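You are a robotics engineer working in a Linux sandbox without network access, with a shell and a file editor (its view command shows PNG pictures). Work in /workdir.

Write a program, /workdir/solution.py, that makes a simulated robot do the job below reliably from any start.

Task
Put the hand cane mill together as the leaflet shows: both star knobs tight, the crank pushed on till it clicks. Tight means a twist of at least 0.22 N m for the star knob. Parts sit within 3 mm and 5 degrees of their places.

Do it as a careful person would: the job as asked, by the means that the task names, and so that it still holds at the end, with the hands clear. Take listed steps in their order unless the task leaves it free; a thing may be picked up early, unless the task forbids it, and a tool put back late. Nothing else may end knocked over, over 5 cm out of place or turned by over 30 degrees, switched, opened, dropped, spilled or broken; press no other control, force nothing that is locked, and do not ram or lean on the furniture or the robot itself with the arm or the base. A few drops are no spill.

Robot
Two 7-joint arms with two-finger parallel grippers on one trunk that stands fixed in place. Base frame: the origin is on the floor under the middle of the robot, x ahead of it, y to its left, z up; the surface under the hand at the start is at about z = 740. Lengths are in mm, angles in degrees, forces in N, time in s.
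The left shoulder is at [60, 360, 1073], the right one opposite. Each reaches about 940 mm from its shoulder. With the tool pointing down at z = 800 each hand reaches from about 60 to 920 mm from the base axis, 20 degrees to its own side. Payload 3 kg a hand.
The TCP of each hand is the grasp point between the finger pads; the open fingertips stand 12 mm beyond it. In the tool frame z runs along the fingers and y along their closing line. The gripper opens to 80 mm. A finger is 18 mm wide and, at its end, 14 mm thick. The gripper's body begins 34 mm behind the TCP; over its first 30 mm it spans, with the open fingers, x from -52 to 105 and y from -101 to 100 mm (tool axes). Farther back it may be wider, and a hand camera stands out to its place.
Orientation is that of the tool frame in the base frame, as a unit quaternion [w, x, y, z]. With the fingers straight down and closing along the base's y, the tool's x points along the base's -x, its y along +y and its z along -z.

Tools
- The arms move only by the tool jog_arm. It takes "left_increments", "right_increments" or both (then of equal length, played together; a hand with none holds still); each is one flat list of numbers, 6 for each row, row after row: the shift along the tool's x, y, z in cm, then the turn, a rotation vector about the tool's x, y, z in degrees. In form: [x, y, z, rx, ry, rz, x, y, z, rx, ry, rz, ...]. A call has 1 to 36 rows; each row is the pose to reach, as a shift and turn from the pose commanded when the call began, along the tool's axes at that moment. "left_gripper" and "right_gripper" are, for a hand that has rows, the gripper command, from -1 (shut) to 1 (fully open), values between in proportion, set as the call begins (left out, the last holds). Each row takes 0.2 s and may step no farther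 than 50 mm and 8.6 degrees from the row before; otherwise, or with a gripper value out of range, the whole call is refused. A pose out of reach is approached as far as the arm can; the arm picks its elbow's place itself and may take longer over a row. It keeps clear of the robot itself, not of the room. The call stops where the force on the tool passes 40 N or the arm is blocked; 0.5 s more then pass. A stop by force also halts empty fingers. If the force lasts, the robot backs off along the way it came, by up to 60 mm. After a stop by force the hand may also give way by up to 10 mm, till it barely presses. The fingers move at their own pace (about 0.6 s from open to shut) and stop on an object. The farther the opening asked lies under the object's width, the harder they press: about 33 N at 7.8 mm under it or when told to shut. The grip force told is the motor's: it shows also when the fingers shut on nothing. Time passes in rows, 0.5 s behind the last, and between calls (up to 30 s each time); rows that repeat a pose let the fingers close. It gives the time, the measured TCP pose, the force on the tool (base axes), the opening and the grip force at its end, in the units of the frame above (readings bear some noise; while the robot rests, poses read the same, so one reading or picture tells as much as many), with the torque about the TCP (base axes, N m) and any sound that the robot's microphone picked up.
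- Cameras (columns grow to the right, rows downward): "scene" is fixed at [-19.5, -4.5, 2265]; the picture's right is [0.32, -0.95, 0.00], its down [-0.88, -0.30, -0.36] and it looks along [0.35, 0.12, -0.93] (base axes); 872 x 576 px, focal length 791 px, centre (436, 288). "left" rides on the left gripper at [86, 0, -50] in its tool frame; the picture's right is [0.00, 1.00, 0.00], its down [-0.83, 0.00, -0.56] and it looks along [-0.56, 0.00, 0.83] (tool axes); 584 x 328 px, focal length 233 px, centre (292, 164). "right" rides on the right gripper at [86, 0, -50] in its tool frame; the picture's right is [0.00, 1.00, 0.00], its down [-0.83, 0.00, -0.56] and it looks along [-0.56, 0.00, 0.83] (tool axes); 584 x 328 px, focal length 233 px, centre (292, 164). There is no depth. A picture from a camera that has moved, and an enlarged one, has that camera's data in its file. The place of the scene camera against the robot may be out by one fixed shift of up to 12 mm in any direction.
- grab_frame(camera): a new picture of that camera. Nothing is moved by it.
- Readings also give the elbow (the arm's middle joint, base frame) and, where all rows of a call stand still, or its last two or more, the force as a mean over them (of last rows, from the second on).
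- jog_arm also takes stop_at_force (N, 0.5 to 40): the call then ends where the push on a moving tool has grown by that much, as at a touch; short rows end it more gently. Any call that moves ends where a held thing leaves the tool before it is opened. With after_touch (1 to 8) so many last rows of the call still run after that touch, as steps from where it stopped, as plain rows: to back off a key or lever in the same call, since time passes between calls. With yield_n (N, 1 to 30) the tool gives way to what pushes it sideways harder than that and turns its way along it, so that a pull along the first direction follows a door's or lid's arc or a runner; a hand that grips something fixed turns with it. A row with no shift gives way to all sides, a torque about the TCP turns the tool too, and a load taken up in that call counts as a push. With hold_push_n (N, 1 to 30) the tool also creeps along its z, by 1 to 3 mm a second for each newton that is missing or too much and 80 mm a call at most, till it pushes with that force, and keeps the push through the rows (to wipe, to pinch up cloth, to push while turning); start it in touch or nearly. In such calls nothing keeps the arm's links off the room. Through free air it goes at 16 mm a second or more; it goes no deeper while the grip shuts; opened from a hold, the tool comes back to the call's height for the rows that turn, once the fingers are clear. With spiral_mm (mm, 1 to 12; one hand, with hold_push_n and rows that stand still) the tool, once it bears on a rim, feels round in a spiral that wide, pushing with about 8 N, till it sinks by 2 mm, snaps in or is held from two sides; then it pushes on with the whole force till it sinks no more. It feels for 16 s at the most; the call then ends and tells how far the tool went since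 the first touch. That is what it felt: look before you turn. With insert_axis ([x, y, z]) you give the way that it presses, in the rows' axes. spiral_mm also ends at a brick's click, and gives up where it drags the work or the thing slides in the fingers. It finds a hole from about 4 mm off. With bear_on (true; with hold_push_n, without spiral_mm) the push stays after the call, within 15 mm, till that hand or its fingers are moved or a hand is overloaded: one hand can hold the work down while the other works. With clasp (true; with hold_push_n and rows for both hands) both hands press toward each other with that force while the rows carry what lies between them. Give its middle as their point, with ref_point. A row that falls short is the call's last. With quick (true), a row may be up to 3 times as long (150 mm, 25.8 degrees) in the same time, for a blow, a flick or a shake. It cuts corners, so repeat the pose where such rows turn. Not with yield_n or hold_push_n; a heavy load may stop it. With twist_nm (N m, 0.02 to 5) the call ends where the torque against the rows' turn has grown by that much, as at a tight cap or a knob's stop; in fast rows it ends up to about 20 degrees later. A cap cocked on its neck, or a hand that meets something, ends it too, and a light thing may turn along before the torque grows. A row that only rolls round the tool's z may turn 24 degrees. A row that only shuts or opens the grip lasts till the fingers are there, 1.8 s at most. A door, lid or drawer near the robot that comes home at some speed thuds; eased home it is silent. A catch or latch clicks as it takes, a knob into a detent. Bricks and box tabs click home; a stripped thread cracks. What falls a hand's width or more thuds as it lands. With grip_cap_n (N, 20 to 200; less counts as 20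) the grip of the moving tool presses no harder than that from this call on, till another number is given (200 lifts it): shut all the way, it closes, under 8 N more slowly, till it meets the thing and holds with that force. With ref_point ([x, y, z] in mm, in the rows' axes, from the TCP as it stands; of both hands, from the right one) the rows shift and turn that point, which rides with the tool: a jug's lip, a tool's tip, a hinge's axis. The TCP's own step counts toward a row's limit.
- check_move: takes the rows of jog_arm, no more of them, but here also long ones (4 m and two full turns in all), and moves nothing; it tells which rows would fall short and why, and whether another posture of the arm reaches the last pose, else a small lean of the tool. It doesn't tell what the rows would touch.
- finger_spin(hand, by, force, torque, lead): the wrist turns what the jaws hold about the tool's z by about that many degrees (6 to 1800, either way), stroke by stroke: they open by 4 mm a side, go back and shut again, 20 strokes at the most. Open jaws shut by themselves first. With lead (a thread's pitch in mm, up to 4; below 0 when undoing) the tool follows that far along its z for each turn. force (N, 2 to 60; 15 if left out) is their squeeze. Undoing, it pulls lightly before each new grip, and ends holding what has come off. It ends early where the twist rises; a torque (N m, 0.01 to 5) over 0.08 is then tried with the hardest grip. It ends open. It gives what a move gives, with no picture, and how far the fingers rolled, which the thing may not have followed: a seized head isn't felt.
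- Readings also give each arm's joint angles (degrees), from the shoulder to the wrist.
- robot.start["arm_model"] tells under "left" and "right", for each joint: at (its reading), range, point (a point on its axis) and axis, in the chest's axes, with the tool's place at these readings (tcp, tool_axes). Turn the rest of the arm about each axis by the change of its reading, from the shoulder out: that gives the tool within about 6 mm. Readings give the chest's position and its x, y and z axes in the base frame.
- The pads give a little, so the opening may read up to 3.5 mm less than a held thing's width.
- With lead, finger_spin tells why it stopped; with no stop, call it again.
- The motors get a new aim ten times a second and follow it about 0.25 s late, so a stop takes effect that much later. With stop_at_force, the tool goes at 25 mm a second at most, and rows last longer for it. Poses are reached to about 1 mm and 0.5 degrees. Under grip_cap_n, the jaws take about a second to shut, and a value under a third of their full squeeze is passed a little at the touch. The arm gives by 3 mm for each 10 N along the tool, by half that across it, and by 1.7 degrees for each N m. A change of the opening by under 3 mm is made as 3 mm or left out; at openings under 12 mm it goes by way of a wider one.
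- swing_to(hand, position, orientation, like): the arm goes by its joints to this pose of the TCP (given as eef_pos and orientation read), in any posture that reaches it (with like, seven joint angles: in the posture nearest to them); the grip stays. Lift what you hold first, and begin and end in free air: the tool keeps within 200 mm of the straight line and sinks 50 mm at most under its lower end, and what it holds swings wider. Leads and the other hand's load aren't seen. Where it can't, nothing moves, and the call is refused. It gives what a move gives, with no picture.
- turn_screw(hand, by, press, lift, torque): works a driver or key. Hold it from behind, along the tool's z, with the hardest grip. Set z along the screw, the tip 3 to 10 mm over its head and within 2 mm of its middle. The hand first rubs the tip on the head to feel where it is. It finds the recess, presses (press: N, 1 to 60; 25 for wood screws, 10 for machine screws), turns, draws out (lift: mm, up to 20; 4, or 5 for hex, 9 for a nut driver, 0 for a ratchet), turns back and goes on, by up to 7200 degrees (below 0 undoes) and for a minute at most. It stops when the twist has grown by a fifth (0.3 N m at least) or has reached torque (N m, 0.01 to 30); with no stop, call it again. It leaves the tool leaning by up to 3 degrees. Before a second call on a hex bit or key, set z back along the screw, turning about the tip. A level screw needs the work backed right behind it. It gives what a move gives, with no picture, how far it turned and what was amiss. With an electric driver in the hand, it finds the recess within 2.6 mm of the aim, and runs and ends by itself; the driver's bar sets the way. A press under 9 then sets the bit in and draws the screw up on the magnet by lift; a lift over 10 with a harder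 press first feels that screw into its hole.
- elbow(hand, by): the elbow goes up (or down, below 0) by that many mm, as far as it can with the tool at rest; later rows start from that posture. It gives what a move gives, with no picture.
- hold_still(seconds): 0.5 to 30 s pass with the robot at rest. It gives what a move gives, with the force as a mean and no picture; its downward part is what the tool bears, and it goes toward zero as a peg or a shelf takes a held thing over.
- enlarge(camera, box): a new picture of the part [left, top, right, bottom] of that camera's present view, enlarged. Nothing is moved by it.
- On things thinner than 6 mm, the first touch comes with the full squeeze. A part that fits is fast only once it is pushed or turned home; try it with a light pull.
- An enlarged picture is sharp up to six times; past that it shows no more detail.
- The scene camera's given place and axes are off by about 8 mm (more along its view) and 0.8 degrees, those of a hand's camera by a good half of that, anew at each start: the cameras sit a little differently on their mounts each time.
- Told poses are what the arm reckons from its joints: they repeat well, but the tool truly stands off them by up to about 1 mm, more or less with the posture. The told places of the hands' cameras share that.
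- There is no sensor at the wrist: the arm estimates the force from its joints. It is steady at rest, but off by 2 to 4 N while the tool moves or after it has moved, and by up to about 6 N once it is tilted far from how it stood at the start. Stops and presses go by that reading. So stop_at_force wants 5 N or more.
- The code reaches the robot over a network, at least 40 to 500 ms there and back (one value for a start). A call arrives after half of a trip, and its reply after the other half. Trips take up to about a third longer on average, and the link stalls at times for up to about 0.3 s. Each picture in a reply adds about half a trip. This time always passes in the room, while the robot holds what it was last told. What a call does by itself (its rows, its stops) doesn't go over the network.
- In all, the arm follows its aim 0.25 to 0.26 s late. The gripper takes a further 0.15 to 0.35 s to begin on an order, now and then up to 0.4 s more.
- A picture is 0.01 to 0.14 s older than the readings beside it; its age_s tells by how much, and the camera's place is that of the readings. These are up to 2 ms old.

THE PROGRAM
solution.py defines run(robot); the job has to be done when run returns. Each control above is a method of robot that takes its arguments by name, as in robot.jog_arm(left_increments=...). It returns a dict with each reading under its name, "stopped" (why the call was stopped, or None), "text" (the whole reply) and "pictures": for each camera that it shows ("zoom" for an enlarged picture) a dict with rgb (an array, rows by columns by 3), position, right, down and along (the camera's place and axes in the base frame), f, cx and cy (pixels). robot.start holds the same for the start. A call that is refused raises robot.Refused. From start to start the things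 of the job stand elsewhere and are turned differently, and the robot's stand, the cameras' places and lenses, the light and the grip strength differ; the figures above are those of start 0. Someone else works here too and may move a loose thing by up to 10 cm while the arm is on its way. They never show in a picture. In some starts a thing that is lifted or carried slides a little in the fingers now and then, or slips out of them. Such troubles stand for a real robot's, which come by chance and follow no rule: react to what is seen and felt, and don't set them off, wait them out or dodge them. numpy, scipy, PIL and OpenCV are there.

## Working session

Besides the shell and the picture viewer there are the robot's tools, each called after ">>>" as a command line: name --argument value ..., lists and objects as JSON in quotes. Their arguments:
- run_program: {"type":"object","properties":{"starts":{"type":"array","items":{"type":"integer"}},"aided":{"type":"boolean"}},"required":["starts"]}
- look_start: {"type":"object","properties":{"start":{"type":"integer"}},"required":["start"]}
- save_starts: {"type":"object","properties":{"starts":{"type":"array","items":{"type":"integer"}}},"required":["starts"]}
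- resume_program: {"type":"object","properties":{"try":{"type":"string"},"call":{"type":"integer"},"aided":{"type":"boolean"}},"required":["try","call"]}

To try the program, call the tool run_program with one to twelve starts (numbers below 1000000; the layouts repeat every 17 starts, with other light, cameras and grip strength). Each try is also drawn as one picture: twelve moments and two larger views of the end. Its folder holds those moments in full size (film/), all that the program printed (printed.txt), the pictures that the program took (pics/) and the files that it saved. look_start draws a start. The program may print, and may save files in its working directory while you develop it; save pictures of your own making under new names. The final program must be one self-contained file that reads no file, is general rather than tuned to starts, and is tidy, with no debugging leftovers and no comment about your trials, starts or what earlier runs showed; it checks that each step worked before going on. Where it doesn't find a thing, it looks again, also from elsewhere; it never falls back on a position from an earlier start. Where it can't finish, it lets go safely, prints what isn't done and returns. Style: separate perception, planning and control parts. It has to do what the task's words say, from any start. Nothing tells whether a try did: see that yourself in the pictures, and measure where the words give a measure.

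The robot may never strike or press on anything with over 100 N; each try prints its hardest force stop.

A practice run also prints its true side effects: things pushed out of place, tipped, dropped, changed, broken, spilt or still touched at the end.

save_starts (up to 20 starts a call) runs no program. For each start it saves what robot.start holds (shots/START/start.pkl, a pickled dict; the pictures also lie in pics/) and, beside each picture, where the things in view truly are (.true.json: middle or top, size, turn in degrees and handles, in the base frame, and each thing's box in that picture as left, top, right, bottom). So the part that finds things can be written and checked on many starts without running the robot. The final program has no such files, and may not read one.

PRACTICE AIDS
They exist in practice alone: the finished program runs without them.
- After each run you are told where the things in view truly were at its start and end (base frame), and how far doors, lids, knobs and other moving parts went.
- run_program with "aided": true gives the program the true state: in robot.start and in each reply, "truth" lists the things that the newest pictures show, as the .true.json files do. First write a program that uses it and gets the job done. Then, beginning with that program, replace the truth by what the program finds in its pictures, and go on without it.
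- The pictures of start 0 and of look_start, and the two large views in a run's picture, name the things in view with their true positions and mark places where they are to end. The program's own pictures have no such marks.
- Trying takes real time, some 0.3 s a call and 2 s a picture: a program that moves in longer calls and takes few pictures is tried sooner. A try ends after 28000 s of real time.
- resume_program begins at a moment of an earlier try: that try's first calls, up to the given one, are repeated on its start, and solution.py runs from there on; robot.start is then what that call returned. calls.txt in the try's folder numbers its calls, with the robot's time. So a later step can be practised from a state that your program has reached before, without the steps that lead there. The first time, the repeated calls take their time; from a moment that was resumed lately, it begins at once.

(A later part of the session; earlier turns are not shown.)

```bash
cd /workdir && cat src/35_scene.py src/40_steps.py src/60_arm.py
```

```text
def calibrate(views, frame):
    """A hand camera's error on its mount and the frame's pose, from views of the frame and the fingers."""
    correction, guess = np.eye(4), frame
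    slack = np.array([4, 4, 10, 0.5, 0.5, 0.5, 10, 10, 0.5, 0.03, 0.03, 3])
    for reach in (14, 12, 9, 7, 5, 4, 3, 2, 1.5, 1, 0.6):
        matches, levers = [], []
        for view in views:
            view.pose = view.told @ correction
            matches.append(EdgeMatch(view, FRAME.shape, frame, reach))
            levers.append(np.c_[-matches[-1].levers(view.pose), matches[-1].levers(frame)])
            if reach < 3:
                matches.append(EdgeMatch(view, *view.blockers[0], reach))
                levers.append(np.pad(-matches[-1].levers(view.pose), ((0, 0), (0, 6))))
        step = settle(matches, levers, np.r_[unscrew(correction), unscrew(inverse(guess) @ frame)], slack, reach)
        correction, frame = correction @ screw(step[:6]), frame @ screw(step[6:])
    for view in views:
        view.pose = view.told @ correction
    return correction, frame


def held_pose(views, thing, tool, others):
    """Where a thing is in the fingers: it may have slid along the pads or turned between them."""
    slack = [4, 0.4, 4, 1.5, 6, FIXED if thing.kind.period == ROUND else 0.7]
    found = []
    for reach in (2, 6):
        pose = fit(views, thing.kind.shape, thing.pose, slack, reach, others, tool)
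        found.append(Thing(thing.kind, pose, likeness(views, thing.kind, pose, others)))
    return max(found, key=lambda match: match.score)


class Camera:
    def __init__(self, robot, name):
        self.robot = robot
        self.name = name
        self.correction = np.eye(4)

    def view(self, blockers=()):
        return View(self.robot.grab_frame(camera=self.name)["pictures"][self.name], self.correction, blockers)

    def close_up(self, view, spot, radius):
        """An enlarged view round a spot of the present view, or that view itself if little would be gained."""
        zoom = min(view.size[1] / (2 * radius * view.scale(spot)), 4)
        if zoom < 1.4:
            return view
        half = view.size / zoom / 2
        middle = np.clip(view.project(spot), half, view.size - half)
        reply = self.robot.enlarge(camera=self.name, box=[int(edge) for edge in (*middle - half, *middle + half)])
        return View(reply["pictures"]["zoom"], self.correction, view.blockers)


# Kinds that look alike go together. The ones that are easiest to tell come first.
FAMILIES = [(COVER,), (BRIDGE,), (LEAFLET,), (BUFFER,), (KNOB,), (LONG_ROLLER, SHORT_ROLLER), (RACK,),
            (PINNED_BLOCK, LOW_BLOCK, TALL_BLOCK), (CRANK,), (SIEVE,), (PAN,)]
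WITHIN_REACH = Shape([box((250, 950), 700, 2000)])


class Scene:
    """What is known to stand where on the table, kept up with the scene camera."""

    def __init__(self, robot):
        self.camera = Camera(robot, "scene")
        self.frame = None
        self.table = WITHIN_REACH
        self.things = []
        self.strangers = []

    def solids(self, without=None):
        return [thing.solid for thing in self.things if thing is not without]

    def loose(self, kind):
        return [thing for thing in self.things if thing.loose and thing.kind is kind]

    def missing(self, family):
        return [kind for kind in family for _ in range(kind.count - sum(thing.kind is kind for thing in self.things))]

    def find_frame(self, overview):
        for frame in survey(overview, self.camera.close_up, [FRAME], [], WITHIN_REACH):
            self.frame = replace(frame, loose=False)
            self.things = [self.frame]
            self.table = table_top(overview, plain_stretch(overview, frame))

    def find_missing(self, overview):
        for family in FAMILIES:
            if self.missing(family):
                self.things += survey(overview, self.camera.close_up, self.missing(family), self.things, self.table)
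        if self.missing([STAND]):
            self.things += [Thing(STAND, bridge.pose @ shift(z=-BRIDGE.level)) for bridge in self.loose(BRIDGE)]
        for thing in self.things:
            thing.loose &= thing.kind not in (LEAFLET, RACK, STAND)

    def take_stock(self, arms):
        overview = self.camera.view(arms)
        if self.frame is None:
            self.find_frame(overview)
        if self.frame is not None:
            self.find_missing(overview)
            self.strangers = strangers(overview, plain_stretch(overview, self.frame), self.solids())

    def align(self, frame_pose):
        """Takes out the scene camera's error, given where a hand camera sees the frame."""
        error = frame_pose @ inverse(self.frame.pose)
        view = self.camera.view()
        self.camera.correction = inverse(view.told) @ error @ view.pose
        self.strangers = [(shape, error @ pose) for shape, pose in self.strangers]
        for thing in self.things:
            thing.pose = error @ thing.pose

    def refresh(self, arms):
        """Forgets the loose things that are seen to be gone, and looks for all that are missing."""
        overview = self.camera.view(arms)
        for thing in [thing for thing in self.things if thing.loose]:
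            shape, others = thing.kind.shape, self.solids(thing)
            if not (overview.silhouette([thing.solid]) & overview.hidden).any():
                pose = fit([overview], shape, thing.pose, standing_slack(thing.kind, 3), 3, others)
                if likeness([overview], thing.kind, pose, others) < FAIR_MATCH:
                    self.things.remove(thing)
        self.find_missing(overview)

    def inspect(self, views, thing):
        """Measures a loose thing from close by, which also shows whether it was taken for its like."""
        others = self.solids(thing)
        family = next(family for family in FAMILIES if thing.kind in family)
        guesses = [thing.pose] + [thing.pose @ turn(z=180)] * (thing.kind is COVER)
        return max((search(views, kind, guess, 10, min(20, kind.period), others) for kind in family for guess in guesses),
                   key=lambda match: match.score)

    def remeasure(self, views, thing, slack, reach):
        """Corrects a thing's pose by a little, if the views show it well enough."""
        others = self.solids(thing)
        pose = fit(views, thing.kind.shape, thing.pose, slack, reach, others)
        score = likeness(views, thing.kind, pose, others)
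        if score > FAIR_MATCH:
            thing.pose, thing.score = pose, score
        return score > FAIR_MATCH


# =============================================================================
# Planning
# =============================================================================


class Setback(Exception):
    """Something did not go as planned; the step may be tried again."""


@dataclass(frozen=True, eq=False)
class Seat:
    """A part's place in the mill's axes, the offsets from it at which the hand stops to look
    on the way in, and how far the part may slide home by itself where the hand can't follow."""
    kind: Kind
    pose: np.ndarray
    stations: tuple
    slide: float = 0.0


def lowered(kind, pose, heights, slide=0.0):
    return Seat(kind, pose, tuple((0, 0, height - pose[2, 3]) for height in heights), slide)


def in_slots(kind, level, entry, slide):
    return [lowered(kind, shift(0, side * UPRIGHT, level) @ turn(z=90), (ABOVE_ALL, entry), slide) for side in SIDES]


LOWER_AXIS, UPPER_AXIS = 69.8, 118.8
ABOVE_ALL = STUD_TOP + 22
LEAFLET_STEPS = [
    [lowered(PAN, shift(z=8) @ turn(z=90), (ABOVE_ALL, 26))],
    [lowered(SIEVE, shift(z=21) @ turn(z=90), (ABOVE_ALL, 40))],
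    in_slots(LOW_BLOCK, 52, POST_TOP + 4, 80),
    [lowered(SHORT_ROLLER, shift(z=LOWER_AXIS), (ABOVE_ALL + 20, LOWER_AXIS + 28))],
    in_slots(TALL_BLOCK, LOWER_AXIS, POST_TOP + 4, 30),
    [lowered(LONG_ROLLER, shift(z=UPPER_AXIS), (ABOVE_ALL + 20, UPPER_AXIS + 28))],
    in_slots(PINNED_BLOCK, UPPER_AXIS, POST_TOP + 4, 22),
    in_slots(BUFFER, UPPER_AXIS + 17.8, UPPER_AXIS + 35, 6),
    [lowered(BRIDGE, shift(z=POST_TOP) @ turn(z=90), (ABOVE_ALL, STUD_TOP + 4))],
    [lowered(KNOB, shift(side * STUD, side * UPRIGHT, POST_TOP + 10), (ABOVE_ALL, STUD_TOP + 4)) for side in SIDES],
    [Seat(COVER, shift(0, 94, 8) @ turn(z=-90), ((0, 7, 200), (0, 7, 40), (0, 0, 13)))],
    [Seat(CRANK, shift(0, 18 - LONG_SHAFT, UPPER_AXIS), ((0, -45, 0), (0, -23, 0)))],
]


@dataclass(frozen=True, eq=False)
class Grip:
    """The tool's pose in a part's axes, the width between the pads, and a cost for a poorer hold."""
    pose: np.ndarray
    width: float
    cost: float = 0.0


def from_above(width, point, headings, offsets=(0,)):
    return [Grip(shift(*point) @ turn(z=angle) @ DOWN @ shift(x=offset), width) for angle in headings for offset in offsets]


def all_round(width, point, headings, offsets=(0,), cost=0.0):
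    """Grips from every side about a closing line."""
    return [Grip(grip.pose @ shift(z=5) @ turn(y=tilt) @ shift(z=-5), width, cost)
            for tilt in np.arange(-180, 180, 11.25) for grip in from_above(width, point, headings, offsets)]


def block_moving_grips(height):
    deep, shallow = (0, 0, height - 2), (0, 0, height + 4.5)
    return (all_round(25, deep, [90], (-9, 0, 9)) + all_round(38, deep, [0], (-10, 10), 1)
            + all_round(25, shallow, [90], (-15, 15), 3) + all_round(38, shallow, [0], (-15, -6, 6, 15), 3)
            + all_round(38, shallow, [-16, 16], (-14, 14), 12))


# The grips with which a part can be put into its seat.
FITTING_GRIPS = {
    PAN: from_above(2.5, (0, 53.75, 26.5), [0, 180]),
    SIEVE: from_above(4.8, (0, 0, 17.5), [0], [4]),
    LOW_BLOCK: from_above(25, (0, 0, 20.8), [90], (-10, 10)),
    TALL_BLOCK: from_above(25, (0, 0, 50), [90], (-10, 10)),
    PINNED_BLOCK: from_above(25, (0, 0, 20.8), [90], (-8, 8)),
    SHORT_ROLLER: from_above(43.6, (0, 4, 3), [-90]),
    LONG_ROLLER: from_above(43.6, (0, 4, 3), [-90]),
    BUFFER: from_above(22, (0, 0, 18), [0]),
    BRIDGE: from_above(58, (0, 0, 13.5), [0]),
    KNOB: from_above(32.5, (0, 0, 24), [90]),
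    COVER: from_above(72, (-7, 0, 145), [0]),
    CRANK: [Grip(shift(0, -4.9, 5) @ turn(x=25) @ turn(z=-90) @ DOWN, 24)],
}

# Further grips, with which a part can be moved to a better place on the table.
MOVING_GRIPS = {
    PAN: all_round(2.5, (0, 53.75, 27), [0, 180]) + all_round(2.5, (41.75, 0, 20), [90, -90]),
    SIEVE: all_round(4.8, (0, 0, 19), [0]),
    LOW_BLOCK: block_moving_grips(17.8),
    TALL_BLOCK: block_moving_grips(49),
    PINNED_BLOCK: block_moving_grips(17.8) + all_round(8, (0, 0, 32), range(0, 180, 30), cost=4),
    SHORT_ROLLER: all_round(43.6, (0, 12, 5), [90, -90]),
    LONG_ROLLER: all_round(43.6, (0, 12, 5), [90, -90]),
    BUFFER: all_round(22, (0, 0, 16), [0]),
    BRIDGE: all_round(58, (0, 0, 15), [0]),
    KNOB: all_round(32.5, (0, 0, 25), [90]),
    COVER: all_round(72, (0, 0, 138), [0, 180]) + all_round(32, (0, 0, 138), [90, -90], (-30, 30), 2),
    CRANK: all_round(7, (55, -20.5, 5), [0, 180]) + all_round(22.8, (88.5, -42, 5), [90, -90], cost=3),
}


def likenesses(kind, pose):
    """The poses in which a thing is just the same as in this one."""
    return [pose @ turn(z=angle) for angle in np.arange(0, 360, max(kind.period, 15))]


# =============================================================================
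# Control
# =============================================================================

TOUCH = 8.0


class Arm:
    """One arm with its gripper and camera. It keeps track of its pose and of what it holds."""

    def __init__(self, robot, hand):
        self.robot = robot
        self.hand = hand
        self.linkage = Linkage(robot.start, hand)
        self.camera = Camera(robot, hand)
        self.reply = robot.start
        self.pose = self.measured
        self.lens = inverse(self.pose) @ View(robot.start["pictures"][hand], np.eye(4)).told
        self.held = None
        self.within = np.eye(4)
        outward = np.sign(self.linkage.shoulder[1])
        self.rest = shift(*self.linkage.shoulder + (40, 330 * outward, 60)) @ turn(z=60 * outward) @ DOWN

    def reading(self, name):
        return np.array(self.reply[f"{self.hand}_{name}"])

    @property
    def measured(self):
        pose = shift(*self.reading("eef_pos"))
        pose[:3, :3] = Rotation.from_quat(np.roll(self.reading("orientation"), -1)).as_matrix()
        return pose

    @property
    def joints(self):
        return self.reading("joint angles")

    @property
    def opening(self):
        return round(float(self.reading("grip_width")), 1)

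    @property
    def solids(self):
        return [self.linkage.solid(self.joints), (hand_shape(round(self.opening)), self.pose)]

    def call(self, control, expected=None, **arguments):
        try:
            self.reply = getattr(self.robot, control)(**arguments)
        except self.robot.Refused as refusal:
            raise Setback(f"the {self.hand} arm refused a move: {refusal}") from refusal
        self.pose = self.measured
        if expected is not None and self.is_at(expected, 1, 0.5):
            self.pose = blend(expected, self.pose, 0.4)
        if self.held:
            self.held.pose = self.pose @ self.within
        return self.reply["stopped"]

    def is_at(self, pose, distance, angle):
        return np.less(apart(self.pose, pose), (distance, angle)).all()

    def jog(self, poses, stride=40.0, opening=None, **options):
        """Takes the tool through some poses and tells why it was stopped, if it was."""
        rows = []
        for start, end in zip([self.pose, *poses], poses):
            count = int(max(np.divide(apart(start, end), (stride, 8)))) + 1
            rows += [blend(start, end, (k + 1) / count) for k in range(count)]
        if opening is not None:
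            options[f"{self.hand}_gripper"] = opening / 40 - 1
        batch = list(itertools.takewhile(lambda row: apart(self.pose, row)[1] < 170, rows[:36]))
        increments = np.array([unscrew(inverse(self.pose) @ row) for row in batch]) * [0.1, 0.1, 0.1, 1, 1, 1]
        stopped = self.call("jog_arm", batch[-1], **{f"{self.hand}_increments": increments.ravel().tolist()}, **options)
        if stopped or len(batch) == len(rows) or not self.is_at(batch[-1], 30, 6):
            return stopped
        return self.jog(rows[len(batch):], stride * 1.1, **options)

    def move(self, poses, stride=40.0, opening=None):
        """A move through free air."""
        stopped = self.jog(poses, stride, opening)
        if stopped or not self.is_at(poses[-1], 6, 3):
            raise Setback(f"the {self.hand} hand did not arrive: {stopped or 'out of reach'}")

    def feel(self, poses, stride=5.0, force=TOUCH):
        """A slow move that ends at a touch. Tells how far short of its end it stayed."""
        self.jog(poses, stride, stop_at_force=force)
        return apart(self.pose, poses[-1])[0]

    def swing(self, pose):
        """A move by the joints, which leaves the arm in an easy posture."""
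        orientation = np.roll(Rotation.from_matrix(pose[:3, :3]).as_quat(), 1)
        self.call("swing_to", hand=self.hand, position=pose[:3, 3].tolist(), orientation=orientation.tolist(),
                  like=self.linkage.posture(pose).tolist())

    def grasp(self, thing, grip):
        """Shuts the fingers and tells whether they hold something of the expected width."""
        self.jog([self.pose], opening=0)
        if max(grip.width - 4.5, 0.4) < self.opening < grip.width + 3 + grip.cost / 2:
            self.held, self.within = thing, inverse(grip.pose)
        return self.held is not None

    def release(self, opening):
        self.held = None
        self.jog([self.pose], opening=opening)

    def look(self, spot=None, radius=None):
        """A view of the hand's camera and, where that helps, an enlarged one round a spot."""
        view = self.camera.view()
        self.pose = view.told @ inverse(self.lens)
        if self.held:
            self.held.pose = self.pose @ self.within
        view.blockers = [(fingers_shape(self.opening), self.pose)]
        close = view if spot is None else self.camera.close_up(view, spot, radius)
        return [view] if close is view else [view, close]
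```

```bash
cd /workdir && cat src/45_plan.py src/70_job.py
```

```text
BALL = unit(np.array([corner for corner in itertools.product((-1, 0, 1), repeat=3) if any(corner)], float))


class Linkage:
    """The joints of one arm."""

    def __init__(self, start, hand):
        model = start["arm_model"][hand]
        chest = pose_from_axes(start["chest position"], start["chest axes"])
        self.zero = np.array(model["at"])
        self.low, self.high = np.transpose(model["range"])
        self.points = apply(chest, model["point"])
        self.axes = unit(np.array(model["axis"]) @ chest[:3, :3].T)
        self.tool = chest @ pose_from_axes(model["tcp"], model["tool_axes"])
        self.shoulder = self.points[0]

    def forward(self, joints):
        """The tool's pose, and a point on each joint's axis and its direction."""
        pose, points, axes = np.eye(4), [], []
        for point, axis, angle in zip(self.points, self.axes, joints - self.zero):
            points.append(apply(pose, point))
            axes.append(pose[:3, :3] @ axis)
            joint = turn(*axis * angle)
            joint[:3, 3] = point - apply(joint, point)
            pose = pose @ joint
        return pose @ self.tool, np.array(points), np.array(axes)

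    def bearing(self, pose):
        """Direction and distance of a pose from the shoulder, seen from above."""
        x, y, _ = pose[:3, 3] - self.shoulder
        return np.degrees(np.arctan2(y, x)), np.hypot(x, y)

    def strain(self, goal):
        """The cost of a pose for the arm: high near the ends of its joints, infinite out of reach."""
        joints = self.posture(goal)
        if joints is None:
            return np.inf
        shares = (2 * joints - self.low - self.high) / (self.high - self.low)
        return 10 * (shares ** 10).sum() + 20 * shares[2] ** 2

    def posture(self, goal):
        """Joint angles, with the elbow up, that bring the tool to a pose; None if there are none."""
        if np.linalg.norm(apply(goal, (0, 0, -207)) - self.shoulder) > 810:
            return None
        joints = np.array([self.bearing(goal)[0] * self.axes[0, 2], 15, 0, 110, 0, 55, 0])
        roll = heading(inverse(self.forward(joints)[0]) @ goal) * np.sign(self.axes[6] @ self.tool[:3, 2])
        middle = (self.low[6] + self.high[6]) / 2
        joints[6] = (roll - middle + 180) % 360 - 180 + middle
        freedom = np.array([1, 1, 0.3, 1, 1, 1, 1])
        for _ in range(25):
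            joints = np.clip(joints, self.low + 6, self.high - 6)
            tool, points, axes = self.forward(joints)
            rotation = cv2.Rodrigues(goal[:3, :3] @ tool[:3, :3].T)[0].ravel()
            error = np.r_[(goal[:3, 3] - tool[:3, 3]) / 300, rotation]
            if np.linalg.norm(error) < 0.005:
                return joints
            jacobian = np.vstack([np.cross(axes, tool[:3, 3] - points).T / 300, axes.T]) * freedom
            step = freedom * (jacobian.T @ np.linalg.solve(jacobian @ jacobian.T + 1e-3 * np.eye(6), error))
            joints = joints + np.degrees(step / max(1, abs(step).max() / 0.5))
        return None

    def solid(self, joints):
        """A generous shape of the arm."""
        points = self.forward(joints)[1][[0, 3, 5, 6]]
        links = zip([self.shoulder - (0, 0, 330), *points], points)
        return Shape([Piece(np.vstack([a + 85 * BALL, b + 85 * BALL])) for a, b in links]), np.eye(4)

    def way_across(self, joints, start, goal):
        """Poses from start to goal on an arc about the shoulder, turning the way that the wrist can."""
        final = self.posture(goal)
        if final is None:
            raise Setback("the place is out of the arm's reach")

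        def closing(pose):
            return heading(pose @ turn(z=90))

        headings = np.unwrap([closing(self.forward(between)[0]) for between in np.linspace(joints, final, 9)], period=360)
        spin = closing(goal) - closing(start)
        spin += 360 * np.round((headings[-1] - headings[0] - spin) / 360)
        first, last = (np.array([*self.bearing(pose), pose[2, 3]]) for pose in (start, goal))
        count = int(max(apart(start, goal)[0] / 36, abs(spin) / 7.5)) + 1
        way = []
        for share in np.linspace(0, 1, count + 1):
            angle, distance, height = first + share * (last - first)
            pose = turn(z=spin * share) @ blend(start, turn(z=-spin) @ goal, share)
            pose[:3, 3] = apply(shift(*self.shoulder[:2]) @ turn(z=angle), (distance, 0, height))
            way.append(pose)
        return way


def room(shape, pose, solids, enough=12.0):
    """The least gap between a shape and some others, counted only up to what is enough."""
    least = enough
    for other, place in solids:
        relative = inverse(pose) @ place
        if shape.clearance(apply(relative, [other.middle]))[0] < other.radius + least:
            least = shape.least_clearance(apply(relative, other.wires), least)
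            least = other.least_clearance(apply(inverse(relative), shape.wires), least)
    return least


def at_height(pose, height):
    return shift(z=height - pose[2, 3]) @ pose


def route(linkage, joints, start, goal, carried, solids):
    """A way up, across and down on which the carried shapes, given in the tool's axes, pass over everything."""
    def clear(pose):
        return all(room(shape, pose @ within, solids, 20) >= 20 for shape, within in carried)

    lowest = max(start[2, 3], goal[2, 3])
    across = linkage.way_across(joints, start, goal)
    for height in lowest + np.arange(0, 450, 30):
        way = [at_height(pose, height) for pose in across]
        if all(clear(pose) for pose in way):
            return [way[0], *way, way[-1], goal]
    raise Setback("there is no free way")


TIGHT = 1.5
HOVER = 65.0


def lean(tool):
    """The angle of the tool from straight down."""
    return np.degrees(np.arccos(np.clip(-tool[2, 2], -1, 1)))


def awkwardness(pose, grip):
    return grip.cost + lean(pose @ grip.pose) / 8


def crowding(opening, tool, solids):
    """The cost of bringing the hand straight down to a pose; infinite where it would touch something."""
    least = min(12.0, apply(tool, HAND_BODY.corners)[:, 2].min() - TABLE)
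    if apply(tool, fingers_shape(opening).corners)[:, 2].min() < TABLE + 0.8:
        return np.inf
    for height in (0, 12, 30, 60):
        least = room(hand_shape(opening), shift(z=height) @ tool, solids, least) if least >= TIGHT else 0
    return 24 / least if least >= TIGHT else np.inf


@dataclass
class Hold:
    """A way for the hand to be at a part: the part's pose, the opening of the free fingers, and the cost."""
    pose: np.ndarray
    opening: float
    cost: float


@dataclass
class Transfer:
    """Which hand takes a thing how, and where it lets go: in a seat, or else on the table."""
    thing: Thing
    hand: str
    grip: Grip
    take: Hold
    leave: Hold
    seat: Seat = None

    @property
    def cost(self):
        return self.take.cost + self.leave.cost


def cheapest(options):
    return min((option for option in options if option and np.isfinite(option.cost)), key=lambda option: option.cost, default=None)


def openings(grip):
    return [round(np.clip(grip.width + spare, 13, 80)) for spare in (14, 7)]


class Planner:
    """Chooses hands, grips and places from what is known of the scene."""

    def __init__(self, scene, linkages):
        self.scene = scene
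        self.linkages = linkages

    def strain(self, hand, tool, lift=HOVER):
        linkage = self.linkages[hand]
        return sum(linkage.strain(shift(z=height) @ tool) for height in (0, lift))

    def table_hold(self, hand, poses, grip, solids):
        """The best way to take a grip on a part, or let go of it, at one of some poses."""
        wide, narrow = openings(grip)
        options = []
        for pose in poses:
            tool = pose @ grip.pose
            if lean(tool) < 47 and abs(tool[2, 1]) < 0.2 and np.isfinite(strain := self.strain(hand, tool)):
                cost, opening = crowding(wide, tool, solids), wide
                if cost > 4:
                    cost, opening = min((cost, wide), (crowding(narrow, tool, solids) + 2, narrow))
                doubt = 12 - room(hand_shape(wide), tool, self.scene.strangers)
                options.append(Hold(pose, opening, strain + cost + doubt / 3 + awkwardness(pose, grip)))
        return cheapest(options)

    def seat_hold(self, hand, seat, grip, solids):
        """The best way to let go of a part in its seat, or as near over it as the hand can get."""
        opening = openings(grip)[1]
        options = []
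        for pose in likenesses(seat.kind, self.scene.frame.pose @ seat.pose):
            strain = self.strain(hand, pose @ grip.pose, seat.stations[0][2])
            if np.isfinite(strain):
                height = release_height(seat, pose @ grip.pose, opening, solids)
                options.append(Hold(pose, opening, strain + height / 10))
        return cheapest(options)

    def fitting(self, thing, seat, solids):
        """The best way to bring a part from the table to a seat with one grip."""
        options = []
        for hand, grip in itertools.product(self.linkages, FITTING_GRIPS[thing.kind]):
            take = self.table_hold(hand, likenesses(thing.kind, thing.pose), grip, solids)
            leave = take and self.seat_hold(hand, seat, grip, solids)
            options.append(leave and Transfer(thing, hand, grip, take, leave, seat))
        return cheapest(options)

    def free_spots(self, thing, hands, most=8):
        """Open places on the table within easy reach of some hands."""
        spots = np.array(list(itertools.product(range(300, 800, 30), range(-600, 630, 30), [TABLE])))
        usable = self.scene.table.clearance(spots) < -40 - thing.kind.shape.radius
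        for hand in hands:
            usable &= abs(np.linalg.norm((spots - self.linkages[hand].shoulder)[:, :2], axis=1) - 560) < 170
        spots = spots[usable]
        taken = np.vstack([apply(pose, shape.wires[::3]) for shape, pose in self.scene.solids() + self.scene.strangers])
        free = cKDTree(taken[:, :2]).query(spots[:, :2])[0]
        merit = np.minimum(free, 125 + thing.kind.shape.radius / 2) - 0.05 * np.linalg.norm(spots - thing.middle, axis=1)
        return spots[np.argsort(-merit)[:most]]

    def takes(self, thing, solids, most=5):
        """The best few ways for any hand to take a thing with any grip."""
        found = []
        for grip in sorted(FITTING_GRIPS[thing.kind] + MOVING_GRIPS[thing.kind], key=lambda grip: awkwardness(thing.pose, grip)):
            if len(found) >= most and awkwardness(thing.pose, grip) + 3 > found[0][0].cost:
                break
            holds = [(self.table_hold(hand, likenesses(thing.kind, thing.pose), grip, solids), hand, grip) for hand in self.linkages]
            found = sorted(found + [entry for entry in holds if entry[0]], key=lambda entry: entry[0].cost)
        return found[:most]

    def moving(self, thing, seat=None):
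        """A way to put a part down in the open; if a seat is given, so that it can be fitted from there."""
        kind, solids = thing.kind, self.scene.solids(thing)
        fitters = [hand for hand in self.linkages if seat and any(self.seat_hold(hand, seat, grip, solids) for grip in FITTING_GRIPS[kind])]
        if seat and not fitters:
            return None
        for take, hand, grip in self.takes(thing, solids):
            for spot in self.free_spots(thing, [hand] if hand in fitters else [hand, *fitters[:1]]):
                poses = [shift(*spot) @ turn(z=angle) @ shift(z=-kind.shape.corners[:, 2].min()) for angle in range(0, 360, 30)]
                leaves = [self.table_hold(hand, [pose], grip, solids) for pose in poses if room(kind.shape, pose, solids, 20) >= 20]
                for leave in sorted(filter(None, leaves), key=lambda hold: hold.cost + apart(hold.pose, take.pose)[1] / 90):
                    if not seat or easy(self.fitting(Thing(kind, leave.pose), seat, solids)):
                        return Transfer(thing, hand, grip, take, leave)
        return None

    def clearing(self, thing, seat):
        """A way to move the loose part that is most in the hand's way, at a thing or at its seat."""
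        solids = self.scene.solids(thing)
        seat_free = any(self.seat_hold(hand, seat, grip, solids) for hand in self.linkages for grip in FITTING_GRIPS[thing.kind])
        place = thing.middle if seat_free else (self.scene.frame.pose @ seat.pose)[:3, 3]

        def distance(other):
            return np.linalg.norm((apply(other.pose, other.kind.shape.wires) - place)[:, :2], axis=1).min()

        others = [other for other in self.scene.things if other.loose and other is not thing and distance(other) < 125]
        others.sort(key=lambda other: distance(other) / (other.middle[2] - TABLE))
        return next(filter(None, map(self.moving, others)), None)

    def next_transfer(self, seats):
        """What to do next towards filling some seats of one kind."""
        things = self.scene.loose(seats[0].kind)
        if not things:
            raise Setback(f"no {seats[0].kind.name} is to be seen")
        direct = {(thing, seat): self.fitting(thing, seat, self.scene.solids(thing)) for thing in things for seat in seats}

        def cost(pair):
            return direct[pair].cost if direct[pair] else 50

        pairings = [list(zip(some, order)) for some in itertools.permutations(things) for order in itertools.permutations(seats)]
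        pair = min(min(pairings, key=lambda pairing: sum(map(cost, pairing))), key=cost)
        transfer = direct[pair] or self.moving(*pair) or self.clearing(*pair)
        if not transfer:
            raise Setback(f"no hand can get at the {seats[0].kind.name}")
        return transfer


def easy(transfer):
    return transfer is not None and transfer.take.cost < 8


def release_height(seat, tool, opening, solids):
    """How far over a seat the hand has to stop; infinite if that is more than the part may slide."""
    free = (height for height in np.arange(0, seat.slide + 1, 1.5)
            if room(hand_shape(opening), shift(z=height) @ tool, solids, TIGHT) >= TIGHT)
    return next(free, np.inf)


# =============================================================================
# Job
# =============================================================================

ATTEMPTS = 10
FRAME_SLACK = [1, 1, 0.5, 0.05, 0.05, 0.2]


class Job:
    def __init__(self, robot):
        self.arms = {hand: Arm(robot, hand) for hand in ("left", "right")}
        self.scene = Scene(robot)
        self.planner = Planner(self.scene, {hand: arm.linkage for hand, arm in self.arms.items()})
        self.filled = {}

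    def arm_solids(self):
        return [solid for arm in self.arms.values() for solid in arm.solids]

    # Getting about

    def travel(self, arm, goal, opening=None):
        for other in self.arms.values():
            if other is not arm and goal is not arm.rest:
                self.park(other)
        carried = [(hand_shape(round(opening or arm.opening)), np.eye(4))]
        if arm.held:
            carried.append((arm.held.kind.shape, arm.within))
        way = route(arm.linkage, arm.joints, arm.pose, goal, carried, self.scene.solids(arm.held) + self.scene.strangers)
        arm.move(way, opening=opening)

    def park(self, arm):
        if not arm.is_at(arm.rest, 20, 10):
            self.travel(arm, arm.rest)

    # Getting to know the place

    def prepare(self):
        for arm in self.arms.values():
            arm.swing(arm.rest)
        self.scene.take_stock(self.arm_solids())
        if self.scene.frame is None:
            raise Setback("the mill's frame is not to be seen")
        for arm in self.arms.values():
            self.calibrate(arm)

    def calibrate(self, arm):
        frame, views = self.scene.frame, []
        facing = arm.linkage.bearing(frame.pose)[0]
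        for angle, opening in ((-80, 70), (0, 40), (80, 16)):
            self.travel(arm, shift(*frame.pose[:3, 3]) @ turn(z=facing + angle) @ shift(-30, 0, 225) @ DOWN, opening)
            views += arm.look()
        guess = search(views[1:2], FRAME, frame.pose, 40, 6).pose
        arm.camera.correction, pose = calibrate(views, guess)
        if likeness(views, FRAME, pose) < FAIR_MATCH:
            raise Setback(f"the {arm.hand} camera does not show the frame clearly")
        self.scene.align(pose)

    # Handling parts

    def take(self, arm, transfer):
        """Picks a part up; tells whether it lay as the plan took it to."""
        thing, grip, hold = transfer.thing, transfer.grip, transfer.take
        thing.pose = hold.pose
        self.travel(arm, shift(z=HOVER) @ hold.pose @ grip.pose, hold.opening)
        views = arm.look(thing.middle, thing.kind.shape.radius + 12)
        seen = self.scene.inspect(views, thing)
        if seen.score < FAIR_MATCH:
            self.scene.things.remove(thing)
            raise Setback(f"the {thing.kind.name} is no longer where it was")
        planned = thing.kind
        thing.kind, thing.pose = seen.kind, seen.pose
        tool = thing.pose @ grip.pose
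        if thing.kind is not planned or np.isinf(crowding(hold.opening, tool, self.scene.solids(thing))):
            return False
        above = shift(z=HOVER) @ tool
        if arm.feel([above, tool]) > 2 or not arm.grasp(thing, grip):
            arm.release(hold.opening)
            arm.move([above], 20)
            raise Setback(f"the fingers did not get the {thing.kind.name}")
        arm.move([shift(z=6) @ tool, above], 15)
        return True

    def put_down(self, arm, transfer):
        self.travel(arm, shift(z=30) @ transfer.leave.pose @ inverse(arm.within))
        self.sight(arm)
        tool = transfer.leave.pose @ inverse(arm.within)
        arm.feel([shift(z=20) @ tool, shift(z=-1) @ tool], 3)
        arm.release(transfer.leave.opening)
        arm.move([shift(z=HOVER) @ tool], 20)

    def sight(self, arm):
        """Measures how the held part sits in the fingers."""
        thing = arm.held
        views = arm.look(thing.middle, thing.kind.shape.radius + 8)
        seen = held_pose(views, thing, arm.pose, self.scene.solids(thing))
        if seen.score < FAIR_MATCH:
            raise Setback(f"the {thing.kind.name} is not in the fingers as it should be")
        thing.pose, arm.within = seen.pose, inverse(arm.pose) @ seen.pose
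        return views

    def insert(self, arm, transfer):
        frame, seat, thing = self.scene.frame, transfer.seat, transfer.thing
        place = inverse(frame.pose) @ transfer.leave.pose

        def tool_at(*offset):
            return frame.pose @ shift(*offset) @ place @ inverse(arm.within)

        self.travel(arm, tool_at(*seat.stations[0]))
        for here, there in zip(seat.stations, [*seat.stations[1:], None]):
            self.scene.remeasure(self.sight(arm), frame, FRAME_SLACK, 2)
            if there and arm.feel([tool_at(*here), tool_at(*there)], 10) > 2:
                raise Setback(f"the {thing.kind.name} met something on its way in")
        height = release_height(seat, tool_at(), transfer.leave.opening, self.scene.solids(thing))
        height = min(height, seat.slide)
        entry = tool_at(*seat.stations[-1])
        if thing.kind is KNOB:
            self.screw_on(arm, entry, tool_at())
        elif thing.kind is CRANK:
            self.push_on(arm, entry, tool_at())
        else:
            short = arm.feel([entry, entry, tool_at(0, 0, height or -1)], 3)
            if short > 2.5:
                raise Setback(f"the {thing.kind.name} stuck {short:.0f} mm short of its seat")
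        arm.release(transfer.leave.opening)
        thing.pose, thing.loose = frame.pose @ place, False
        arm.move([shift(z=5) @ arm.pose, at_height(arm.pose, TABLE + ABOVE_ALL + 20)], 15)
        views = arm.look(thing.middle, thing.kind.shape.radius + 8)
        self.scene.remeasure(views, thing, [1, 1, 3, 1, 1, 1], 3)
        thing.pose = frame.pose @ place
        self.filled[seat] = thing

    def screw_on(self, arm, entry, home):
        arm.feel([entry, entry, home], 2, 6)
        for _ in range(6):
            if arm.call("finger_spin", hand=arm.hand, by=1800, force=15, torque=0.3, lead=1.25):
                break

    def push_on(self, arm, entry, home):
        arm.feel([entry, entry, blend(entry, home, 1.3)], 2, 30)

    def do_step(self, seats):
        for _ in range(ATTEMPTS):
            open_seats = [seat for seat in seats if seat not in self.filled]
            if not open_seats:
                return
            self.scene.refresh(self.arm_solids())
            transfer = self.planner.next_transfer(open_seats)
            arm = self.arms[transfer.hand]
            if self.take(arm, transfer):
                (self.insert if transfer.seat else self.put_down)(arm, transfer)

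    def run(self):
        self.prepare()
        for seats in LEAFLET_STEPS:
            self.do_step(seats)
        for arm in self.arms.values():
            self.park(arm)


def run(robot):
    Job(robot).run()
```

```bash
cd /workdir && cat dev/build.sh dev/debug.py dev/hooks.py dev/lib.py dev/dv.py dev/p1.py dev/dims2.py dev/d3.py; ls runs shots; ls runs/008_start10
```

```text
#!/bin/bash
# build.sh final | build.sh [STOP] [RESUME_PKL] [EXP]
cd /workdir
cat src/*.py > solution.py
if [ "$1" != final ]; then
  cat dev/debug.py >> solution.py
  R=${2:+/workdir/$2}; X=${3:+/workdir/$3}
  echo "_STOP=${1:-99}; _RESUME='$R'; _EXP='$X'" >> solution.py
fi
python3 -c "exec(open('solution.py').read())"


# ---------------- development hooks (not part of the final program) ----------------
import pickle as _pk, time as _tm, traceback as _tb, os as _os, io as _io, resource as _rs
cv2.setNumThreads(1)
np.set_printoptions(suppress=True, precision=2, linewidth=200)
class _G: log=None; n=0; pic=0; t=0; img=0; job=None; truth=None
def _log(*a):
    if _G.log is None: _G.log=open('log.txt','w',buffering=1)
    print(*a,file=_G.log)
def _v(x,d=1): return '['+' '.join(f'{v:.{d}f}' for v in np.ravel(x))+']'
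class _Robot:
    def __init__(s,r): s._r=r; s.start=r.start; s.Refused=r.Refused
    def __getattr__(s,name):
        def f(**kw):
            _G.n+=1
            try: r=getattr(s._r,name)(**kw)
            except s._r.Refused as e: _log(f'  {_G.n} {name} REFUSED',e); raise
            _G.t=r.get('time',_G.t); _G.truth=r.get('truth') or _G.truth
            if name not in('grab_frame','enlarge'):
                h=kw.get('hand') or ('left' if 'left_increments' in kw else 'right')
                inc=kw.get(h+'_increments',[]); opt={k.replace(h+'_',''):(round(v,2) if isinstance(v,float) else v) for k,v in kw.items() if not k.endswith('increments') and k not in('hand','position','orientation','like')}
                extra={k:v for k,v in r.items() if not k.startswith(('left_','right_','chest','text','truth','pictures','time')) and 'joints allow' not in k and v is not None}
                _log(f"  {_G.n} {_G.t:.0f}s {h[0]} {name[:5]} n{len(inc)//6}",opt or '',_v(r[h+'_eef_pos']),'F',_v(r[h+'_force'],0),'M',_v(r[h+'_moment'],2),'w',r[h+'_grip_width'],'q',_v(r[h+'_joint angles'],0),('## '+str(extra)) if extra else '')
            return r
        return f
_CONST={}
def _consts():
    if not _CONST:
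        for k,v in list(globals().items()):
            if isinstance(v,Kind): _CONST['k'+v.name]=v; _CONST['s'+v.name]=v.shape
        for i,st in enumerate(LEAFLET_STEPS):
            for j,se in enumerate(st): _CONST[f'seat{i}_{j}']=se
    return _CONST
class _P(_pk.Pickler):
    def persistent_id(s,o):
        if isinstance(o,_Robot): return 'robot'
        if isinstance(o,(Kind,Shape,Seat)):
            for k,v in _consts().items():
                if v is o: return k
        if isinstance(o,Shape): return ('shape',[(p.corners,p.tint) for p in o.pieces],o.spacing)
        if isinstance(o,View): return ('view',cv2.imencode('.png',o.rgb)[1],o.told,o.pose,o.focal,o.centre,o.blockers)
        if isinstance(o,type) and globals().get(o.__name__) is o and o.__module__==Shape.__module__: return ('class',o.__name__)
class _U(_pk.Unpickler):
    robot=None
    def persistent_load(s,k):
        if k=='robot': return s.robot
        if isinstance(k,str): return _consts()[k]
        if k[0]=='class': return globals()[k[1]]
        if k[0]=='shape': return Shape([Piece(*p) for p in k[1]],k[2])
        v=View.__new__(View); v.rgb=cv2.imdecode(k[1],1); v.told,v.pose,v.focal,v.centre,v.blockers=k[2:]; v.size=np.array(v.rgb.shape[1::-1]); return v
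def _dump(o,f): _P(open(f,'wb')).dump(o)
def _undump(f,robot=None): u=_U(open(f,'rb')); u.robot=robot; return u.load()
def _shot(tag,views,solids,data=None):
    _os.makedirs('dbg',exist_ok=True); _G.img+=1; ims=[]
    for v in views:
        im=v.rgb[:,:,::-1]; im=np.clip(im*max(1,100/im.mean()),0,255).astype(np.uint8)
        for sh,po in solids:
            for u,w in v.outline(sh,po,most=1500)[1]+.5: im[int(w),int(u)]=(255,0,255)
        cv2.putText(im,f'{_G.img} {tag}',(3,12),0,.45,(0,255,255)); ims.append(im)
    cv2.imwrite(f'dbg/{_G.img:03d}.jpg',np.hstack(ims),[1,88])
    if data is not None: _dump((views,data),f'dbg/{_G.img:03d}.pkl')
    return f'<{_G.img}>'
def _wrap(owner,name,before=None,after=None):
    d=owner if isinstance(owner,dict) else None
    if not (name in d if d else hasattr(owner,name)): return
    f=d[name] if d else getattr(owner,name)
    def g(*a,**k):
        b=before(*a,**k) if before else None
        r=f(*a,**k)
        if after: after(r,b,*a,**k)
        return r
    if d: d[name]=g
    else: setattr(owner,name,g)
def _d(a,b): return _v(unscrew(inverse(a)@b))
def _tr(th):
    c=[x for x in _G.truth or [] if x['name']==th.kind.name]
    if not c: return ''
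    x=min(c,key=lambda x:np.linalg.norm(x['centre']-th.middle)); return f"truth-est {_v(x['centre']-th.middle)} tilt {x['tilt']}"
def _hooks():
    exec(open('/workdir/dev/hooks.py').read(),globals())
_run=run
def run(robot):
    _hooks(); r=_Robot(robot); t0=_tm.time()
    try:
        if _RESUME:
            job=_undump(_RESUME,r); _G.job=job; _G.n=int(_RESUME.split('_c')[-1].split('.')[0])
            if _EXP: exec(open(_EXP).read(),{**globals(),'job':job,'robot':r})
            else: job.prepare=lambda:None; job.run()
        else: _run(r)
    except BaseException as e:
        _log(_tb.format_exc()); print('EXC',repr(e)[:300])
    print('filled',len(_G.job.filled),'cpu %.0f wall %.0f rss %d'%(_tm.process_time(),_tm.time()-t0,_rs.getrusage(0).ru_maxrss/1024))
def _state(s,seats):
    _G.job=s; i=[k for k,x in enumerate(LEAFLET_STEPS) if x[0] is seats[0]][0]
    if all(x in s.filled for x in seats): return
    s.__dict__.pop('prepare',None); _dump(s,f'state{i:02d}_c{_G.n}.pkl'); _log(f'==== STEP {i} {seats[0].kind.name} call {_G.n} t {_G.t}')
    if i>=_STOP: raise SystemExit('stop')
_wrap(Job,'do_step',_state)
_wrap(Job,'prepare',lambda s:setattr(_G,'job',s))
_wrap(Setback,'__init__',lambda s,*a:_log('!! SETBACK',*a))
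_wrap(Scene,'take_stock',None,lambda r,b,s,*a:_log('stock',' '.join(f"{t.kind.name[:4]}{t.score*100:.0f}" for t in s.things),'strangers',[(_v(sh.middle[:2],0),round(sh.radius)) for sh,_ in s.strangers]))
_wrap(Scene,'refresh',lambda s,*a:list(s.things),lambda r,b,s,*a:[_log('refresh','gone' if t in b else 'new',t.kind.name,_v(t.middle,0),'%.2f'%t.score) for t in b+s.things if (t in b)!=(t in s.things)])
_wrap(globals(),'calibrate',None,lambda r,b,views,fr:_log('calib',_v(unscrew(r[0]),2),'frame',_v(unscrew(r[1]),2),'score %.2f'%likeness(views,FRAME,r[1]),_shot('cal',views,[(FRAME.shape,r[1])],fr)))
_wrap(Scene,'inspect',None,lambda r,b,s,views,th:_log('inspect',th.kind.name[:6],'' if r.kind is th.kind else '->'+r.kind.name,'%.2f'%r.score,_d(th.pose,r.pose),_tr(r),_shot('insp',views,[r.solid],(s,th))))
_wrap(globals(),'held_pose',None,lambda r,b,views,th,tool,others:_log('held',th.kind.name[:6],'%.2f'%r.score,_v(unscrew(inverse(tool)@r.pose@inverse(th.pose)@tool)),_tr(r),_shot('held',views,[r.solid],(th,tool,others))))
_wrap(Scene,'remeasure',lambda s,v,th,*a:th.pose,lambda r,b,s,views,th,*a:_log('remeasure',th.kind.name[:6],r,'%.2f'%th.score,_d(b,th.pose),_tr(th),_shot('rem',views,[th.solid],(s,th,b)) if th.kind is not FRAME else ''))
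_wrap(Planner,'next_transfer',None,lambda p,b,*a:_log('PLAN',p.thing.kind.name,p.hand,'seat' if p.seat else 'MOVE','from',_v(p.take.pose[:2,3],0),'to',_v(p.leave.pose[:3,3],0),'cost %.0f+%.0f'%(p.take.cost,p.leave.cost),'w',p.grip.width,'lean %.0f'%lean(p.take.pose@p.grip.pose)))
import sys,glob,pickle,json,time,os; sys.path.insert(0,'/workdir/dev')
from pv import load; from mont import mont
for f in sorted(glob.glob('/workdir/src/*.py')): exec(compile(open(f).read(),f,'exec'))
np.set_printoptions(suppress=True,precision=2,linewidth=170)
def draw(view,items,z=1,col=(255,0,255)):
    im=cv2.resize(view.rgb[:,:,::-1],None,fx=z,fy=z,interpolation=cv2.INTER_CUBIC)
    im=np.clip(im*max(1,100/im.mean()),0,255).astype(np.uint8)
    for shape,pose in items:
        for u,v in (view.outline(shape,pose,most=4000)[1]+.5)*z: im[int(v),int(u)]=col
    return im
def scene_pics(s):
    return [pickle.load(open(f,'rb')) for f in sorted(glob.glob(f'/workdir/runs/007_start{s}/p0*.pkl'))]
def truth(s): return json.load(open(f'/workdir/shots/{s}/pics/000_scene.true.json'))['things']

_dbg=open('/workdir/dev/debug.py').read(); exec(_dbg[:_dbg.index('_run=run')])
def dbg(run,i): return _undump(f"/workdir/runs/{run.replace('_','_start')}/dbg/{i:03d}.pkl")
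def level(p,z): return shift(*p[:2,3],z)@turn(z=heading(p))
V=_v
import sys,glob,cv2,numpy as np
sys.path.insert(0,'/workdir/dev')
from mont import mont
# dv.py cols scale RUN:ids ...   ids like 3 5-7 (suffix a/b = first/last view only)
cols=int(sys.argv[1]); sc=float(sys.argv[2]); ims=[]
for a in sys.argv[3:]:
    if ':' in a: run,a=a.split(':'); run=run.replace('_','_start')
    sel=a[-1] if a[-1] in 'ab' else ''; a=a.rstrip('ab')
    for i in range(int(a.split('-')[0]),int(a.split('-')[-1])+1):
        im=cv2.imread(f'/workdir/runs/{run}/dbg/{i:03d}.jpg'); w=584 if im.shape[0]==328 else 872
        parts=[im[:,k:k+w] for k in range(0,im.shape[1],w)]
        ims+=parts[:1] if sel=='a' else parts[-1:] if sel=='b' else parts
mont('/workdir/view/a.jpg',ims,cols,sc)
from lib import *
KINDS={k.name:k for k in globals().values() if isinstance(k,Kind)}
def layout(s):
    sc=Scene(None)
    for n,p in pickle.load(open(f'dev/lay{s}.pkl','rb')):
        if n in KINDS and n!='bridge stand': sc.things.append(Thing(KINDS[n],p,loose=n not in('frame','leaflet','roller rack')))
    sc.frame=sc.things[0]; sc.things.append(Thing(STAND,sc.loose(BRIDGE)[0].pose@shift(z=-14),loose=False))
    sc.table=Shape([box((-320,500),(-670,615),2000).moved(sc.frame.pose)])
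    return sc
st=pickle.load(open('shots/0/start.pkl','rb')); L={h:Linkage(st,h) for h in('left','right')}
if __name__=='__main__':
  for s in map(int,sys.argv[1:]):
    sc=layout(s); out=[]; t0=time.time()
    for step in LEAFLET_STEPS:
        seats=list(step); n=0
        while seats:
            n+=1
            try: p=Planner(sc,L).next_transfer(seats); assert n<7
            except (Setback,AssertionError) as e:
                out.append(seats[0].kind.name.upper()+'!!'); th=sc.loose(seats[0].kind)[0]; th.pose=sc.frame.pose@seats.pop().pose; th.loose=False; continue
            nm=p.thing.kind.name[:3]
            out.append(f"{p.hand[0]}{p.take.cost:.0f}" if p.seat else f"[{nm.upper()}:{p.hand[0]}{p.take.cost:.0f} w{p.grip.width} t{lean(p.take.pose@p.grip.pose):.0f}]")
            p.thing.pose=p.leave.pose
            if p.seat: p.thing.loose=False; seats.remove(p.seat)
    print(s,' '.join(out),'%.0fs'%(time.time()-t0))
from lib import *
class D(dict):
    __getattr__=dict.__getitem__
def tagged_edges(shape):
    tab=[];off=0
    for piece in shape.pieces:
        for i,j,a,b in piece.edges():
            s,sp=piece.corners[i],piece.corners[j]-piece.corners[i]; c=max(1,round(np.linalg.norm(sp)/shape.spacing))
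            for k in range(c): tab.append((*(s+sp*(k+.5)/c),off+i,off+j,(k+.5)/c))
        off+=len(piece.corners)
    return np.array(tab)
def fitdims(model,d,groups,reaches=(3,2,2,1.5,1,1,.6,.6),spacing=1.5,dslack=2,vs=(.001,.001)):
    "groups: list of dict(views,pose,slack,others); every view has own small slack vs"
    d=D(d); K=list(d); d0=np.array([d[k] for k in K],float); allv=[(g,v) for g in groups for v in g['views']]
    p0=[g['pose'].copy() for g in groups]; v0=[v.pose.copy() for _,v in allv]; n=len(K)+6*len(groups)+6*len(allv)
    for reach in reaches:
        sh=Shape(model(d),spacing); tab=tagged_edges(sh); tree=cKDTree(tab[:,:3])
        dC=np.array([(np.vstack([p.corners for p in model(D({**d,k:d[k]+.01}))])-sh.corners)/.01 for k in K]); ms=[];ls=[]
        for i,(g,v) in enumerate(allv):
            pose=g['pose']; m=EdgeMatch(v,sh,pose,reach,g.get('others',()))
            if not len(m.points): continue
            t=tab[tree.query(apply(inverse(pose),m.points))[1]]; a,b,s=t[:,3].astype(int),t[:,4].astype(int),t[:,5:6]
            L=np.zeros((len(s),n)); L[:,:len(K)]=np.einsum('knd,nd->nk',dC[:,a]*(1-s)+dC[:,b]*s,m.pull@pose[:3,:3])
            o=len(K)+6*[id(x) for x in groups].index(id(g)); L[:,o:o+6]=m.levers(pose); c=len(K)+6*len(groups)+6*i; L[:,c:c+6]=-m.levers(v.pose); ms.append(m); ls.append(L)
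        off=np.concatenate([np.array([d[k] for k in K])-d0]+[unscrew(inverse(p)@g['pose']) for p,g in zip(p0,groups)]+[unscrew(inverse(p)@v.pose) for p,(_,v) in zip(v0,allv)])
        sl=np.concatenate([[dslack]*len(K)]+[g['slack'] for g in groups]+[[vs[0]]*3+[vs[1]]*3]*len(allv))
        st=settle(ms,ls,off,sl,reach)
        for k,s in zip(K,st): d[k]+=s
        st=st[len(K):].reshape(-1,6)
        for g,s in zip(groups,st): g['pose']=g['pose']@screw(s)
        for (_,v),s in zip(allv,st[len(groups):]): v.pose=v.pose@screw(s)
    sh=Shape(model(d),spacing)
    print({k:round(float(v),2) for k,v in d.items()}); print('scores',V([edge_score([v],sh,g['pose'],g.get('others',())) for g,v in allv],2))
    return sh,d
from dims import *
M=pickle.load(open('dev/mounts1.pkl','rb'))
L=lambda r,*ids:[load(r,i) for i in ids]
ims=[]
def go(name,model,d,pose,pics,show,slack=[3,3,.3,.01,.01,3],sp=1,r=(4,3,2,1.5,1,1,.6,.6),ds=1,z=1):
    print(name)
    sh,pose,views,d=fitdims(model,d,pose,pics,M,slack,r,spacing=sp,dslack=ds)
    for i in show: ims.append(draw(views[i],[(sh,pose)],z))
def tri(obs):
    A=[];b=[]
    for (r,i),uv in obs.items():
        p=load(r,i); v=View(p,M[p['cam']]); d=unit(np.r_[(np.array(uv)-v.centre)/v.focal,1]@v.pose[:3,:3].T); Q=np.eye(3)-np.outer(d,d); A.append(Q); b.append(Q@v.eye)
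    return np.linalg.lstsq(np.vstack(A),np.concatenate(b))[0]
v=View(load('003',10),M['right']); a,b=v.on_level([[121,211],[429,212]],740); print(a,b)
v=View(load('004',1),M['right']); r=[unit(np.r_[(np.array(uv)-v.centre)/v.focal,1]@v.pose[:3,:3].T) for uv in([181,60],[536,86])]
for z in(980,1000,1020): print([ (v.eye+d*(z-v.eye[2])/d[2]).round() for d in r])
def rack(d):
    return [box(d.x,d.y,(0,d.z))]+[box(d.cx,(s*d.y0,s*d.y1),(d.z,d.h)) for s in(-1,1)]
go('rack',rack,dict(x=68,y=64,z=4,cx=62,y0=47,y1=59,h=40),shift(573.8,314.6,739.6)@turn(z=-3.8),L('004',18,19,20)+L('003',5,6,8,2),[0,1,3],sp=2,r=(8,6,4,3,3,2,2,1,1,.6),ds=3)
go('stand',lambda d:[box(d.x,d.y,(0,d.z))]+[box((s*d.x0,s*d.x1),d.cy,(d.z,14)) for s in(-1,1)]+[box(69,29,(14,24))],dict(x=46,y=24,z=4,x0=33,x1=42,cy=22),shift(687.9,80.6,739.5)@turn(z=-87.6),L('004',10,11,13)+L('003',2,10),[2],sp=1,r=(6,4,3,3,2,2,1,1,.6),ds=3)
for i,c in((22,(140,50,440,300)),(23,(160,30,460,280))):
    ims.append(cv2.resize(load('004',i)['rgb'][c[1]:c[1]+109,c[0]:c[0]+194,::-1],None,fx=3,fy=3,interpolation=cv2.INTER_CUBIC))
mont('view/a.jpg',ims,3)
runs:
002_start1
003_start1
004_start1
005_start0
006_start0
007_start0
007_start1
007_start10
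007_start11
007_start2
007_start3
007_start4
007_start5
007_start6
007_start7
007_start8
007_start9
008_start10
008_start11

shots:
0
1
10
11
12
13
14
15
16
2
3
4
5
6
7
8
9
calls.txt
dbg
film
film.png
log.txt
pics
printed.txt
solution.py
state00_c42.pkl
state01_c58.pkl
```

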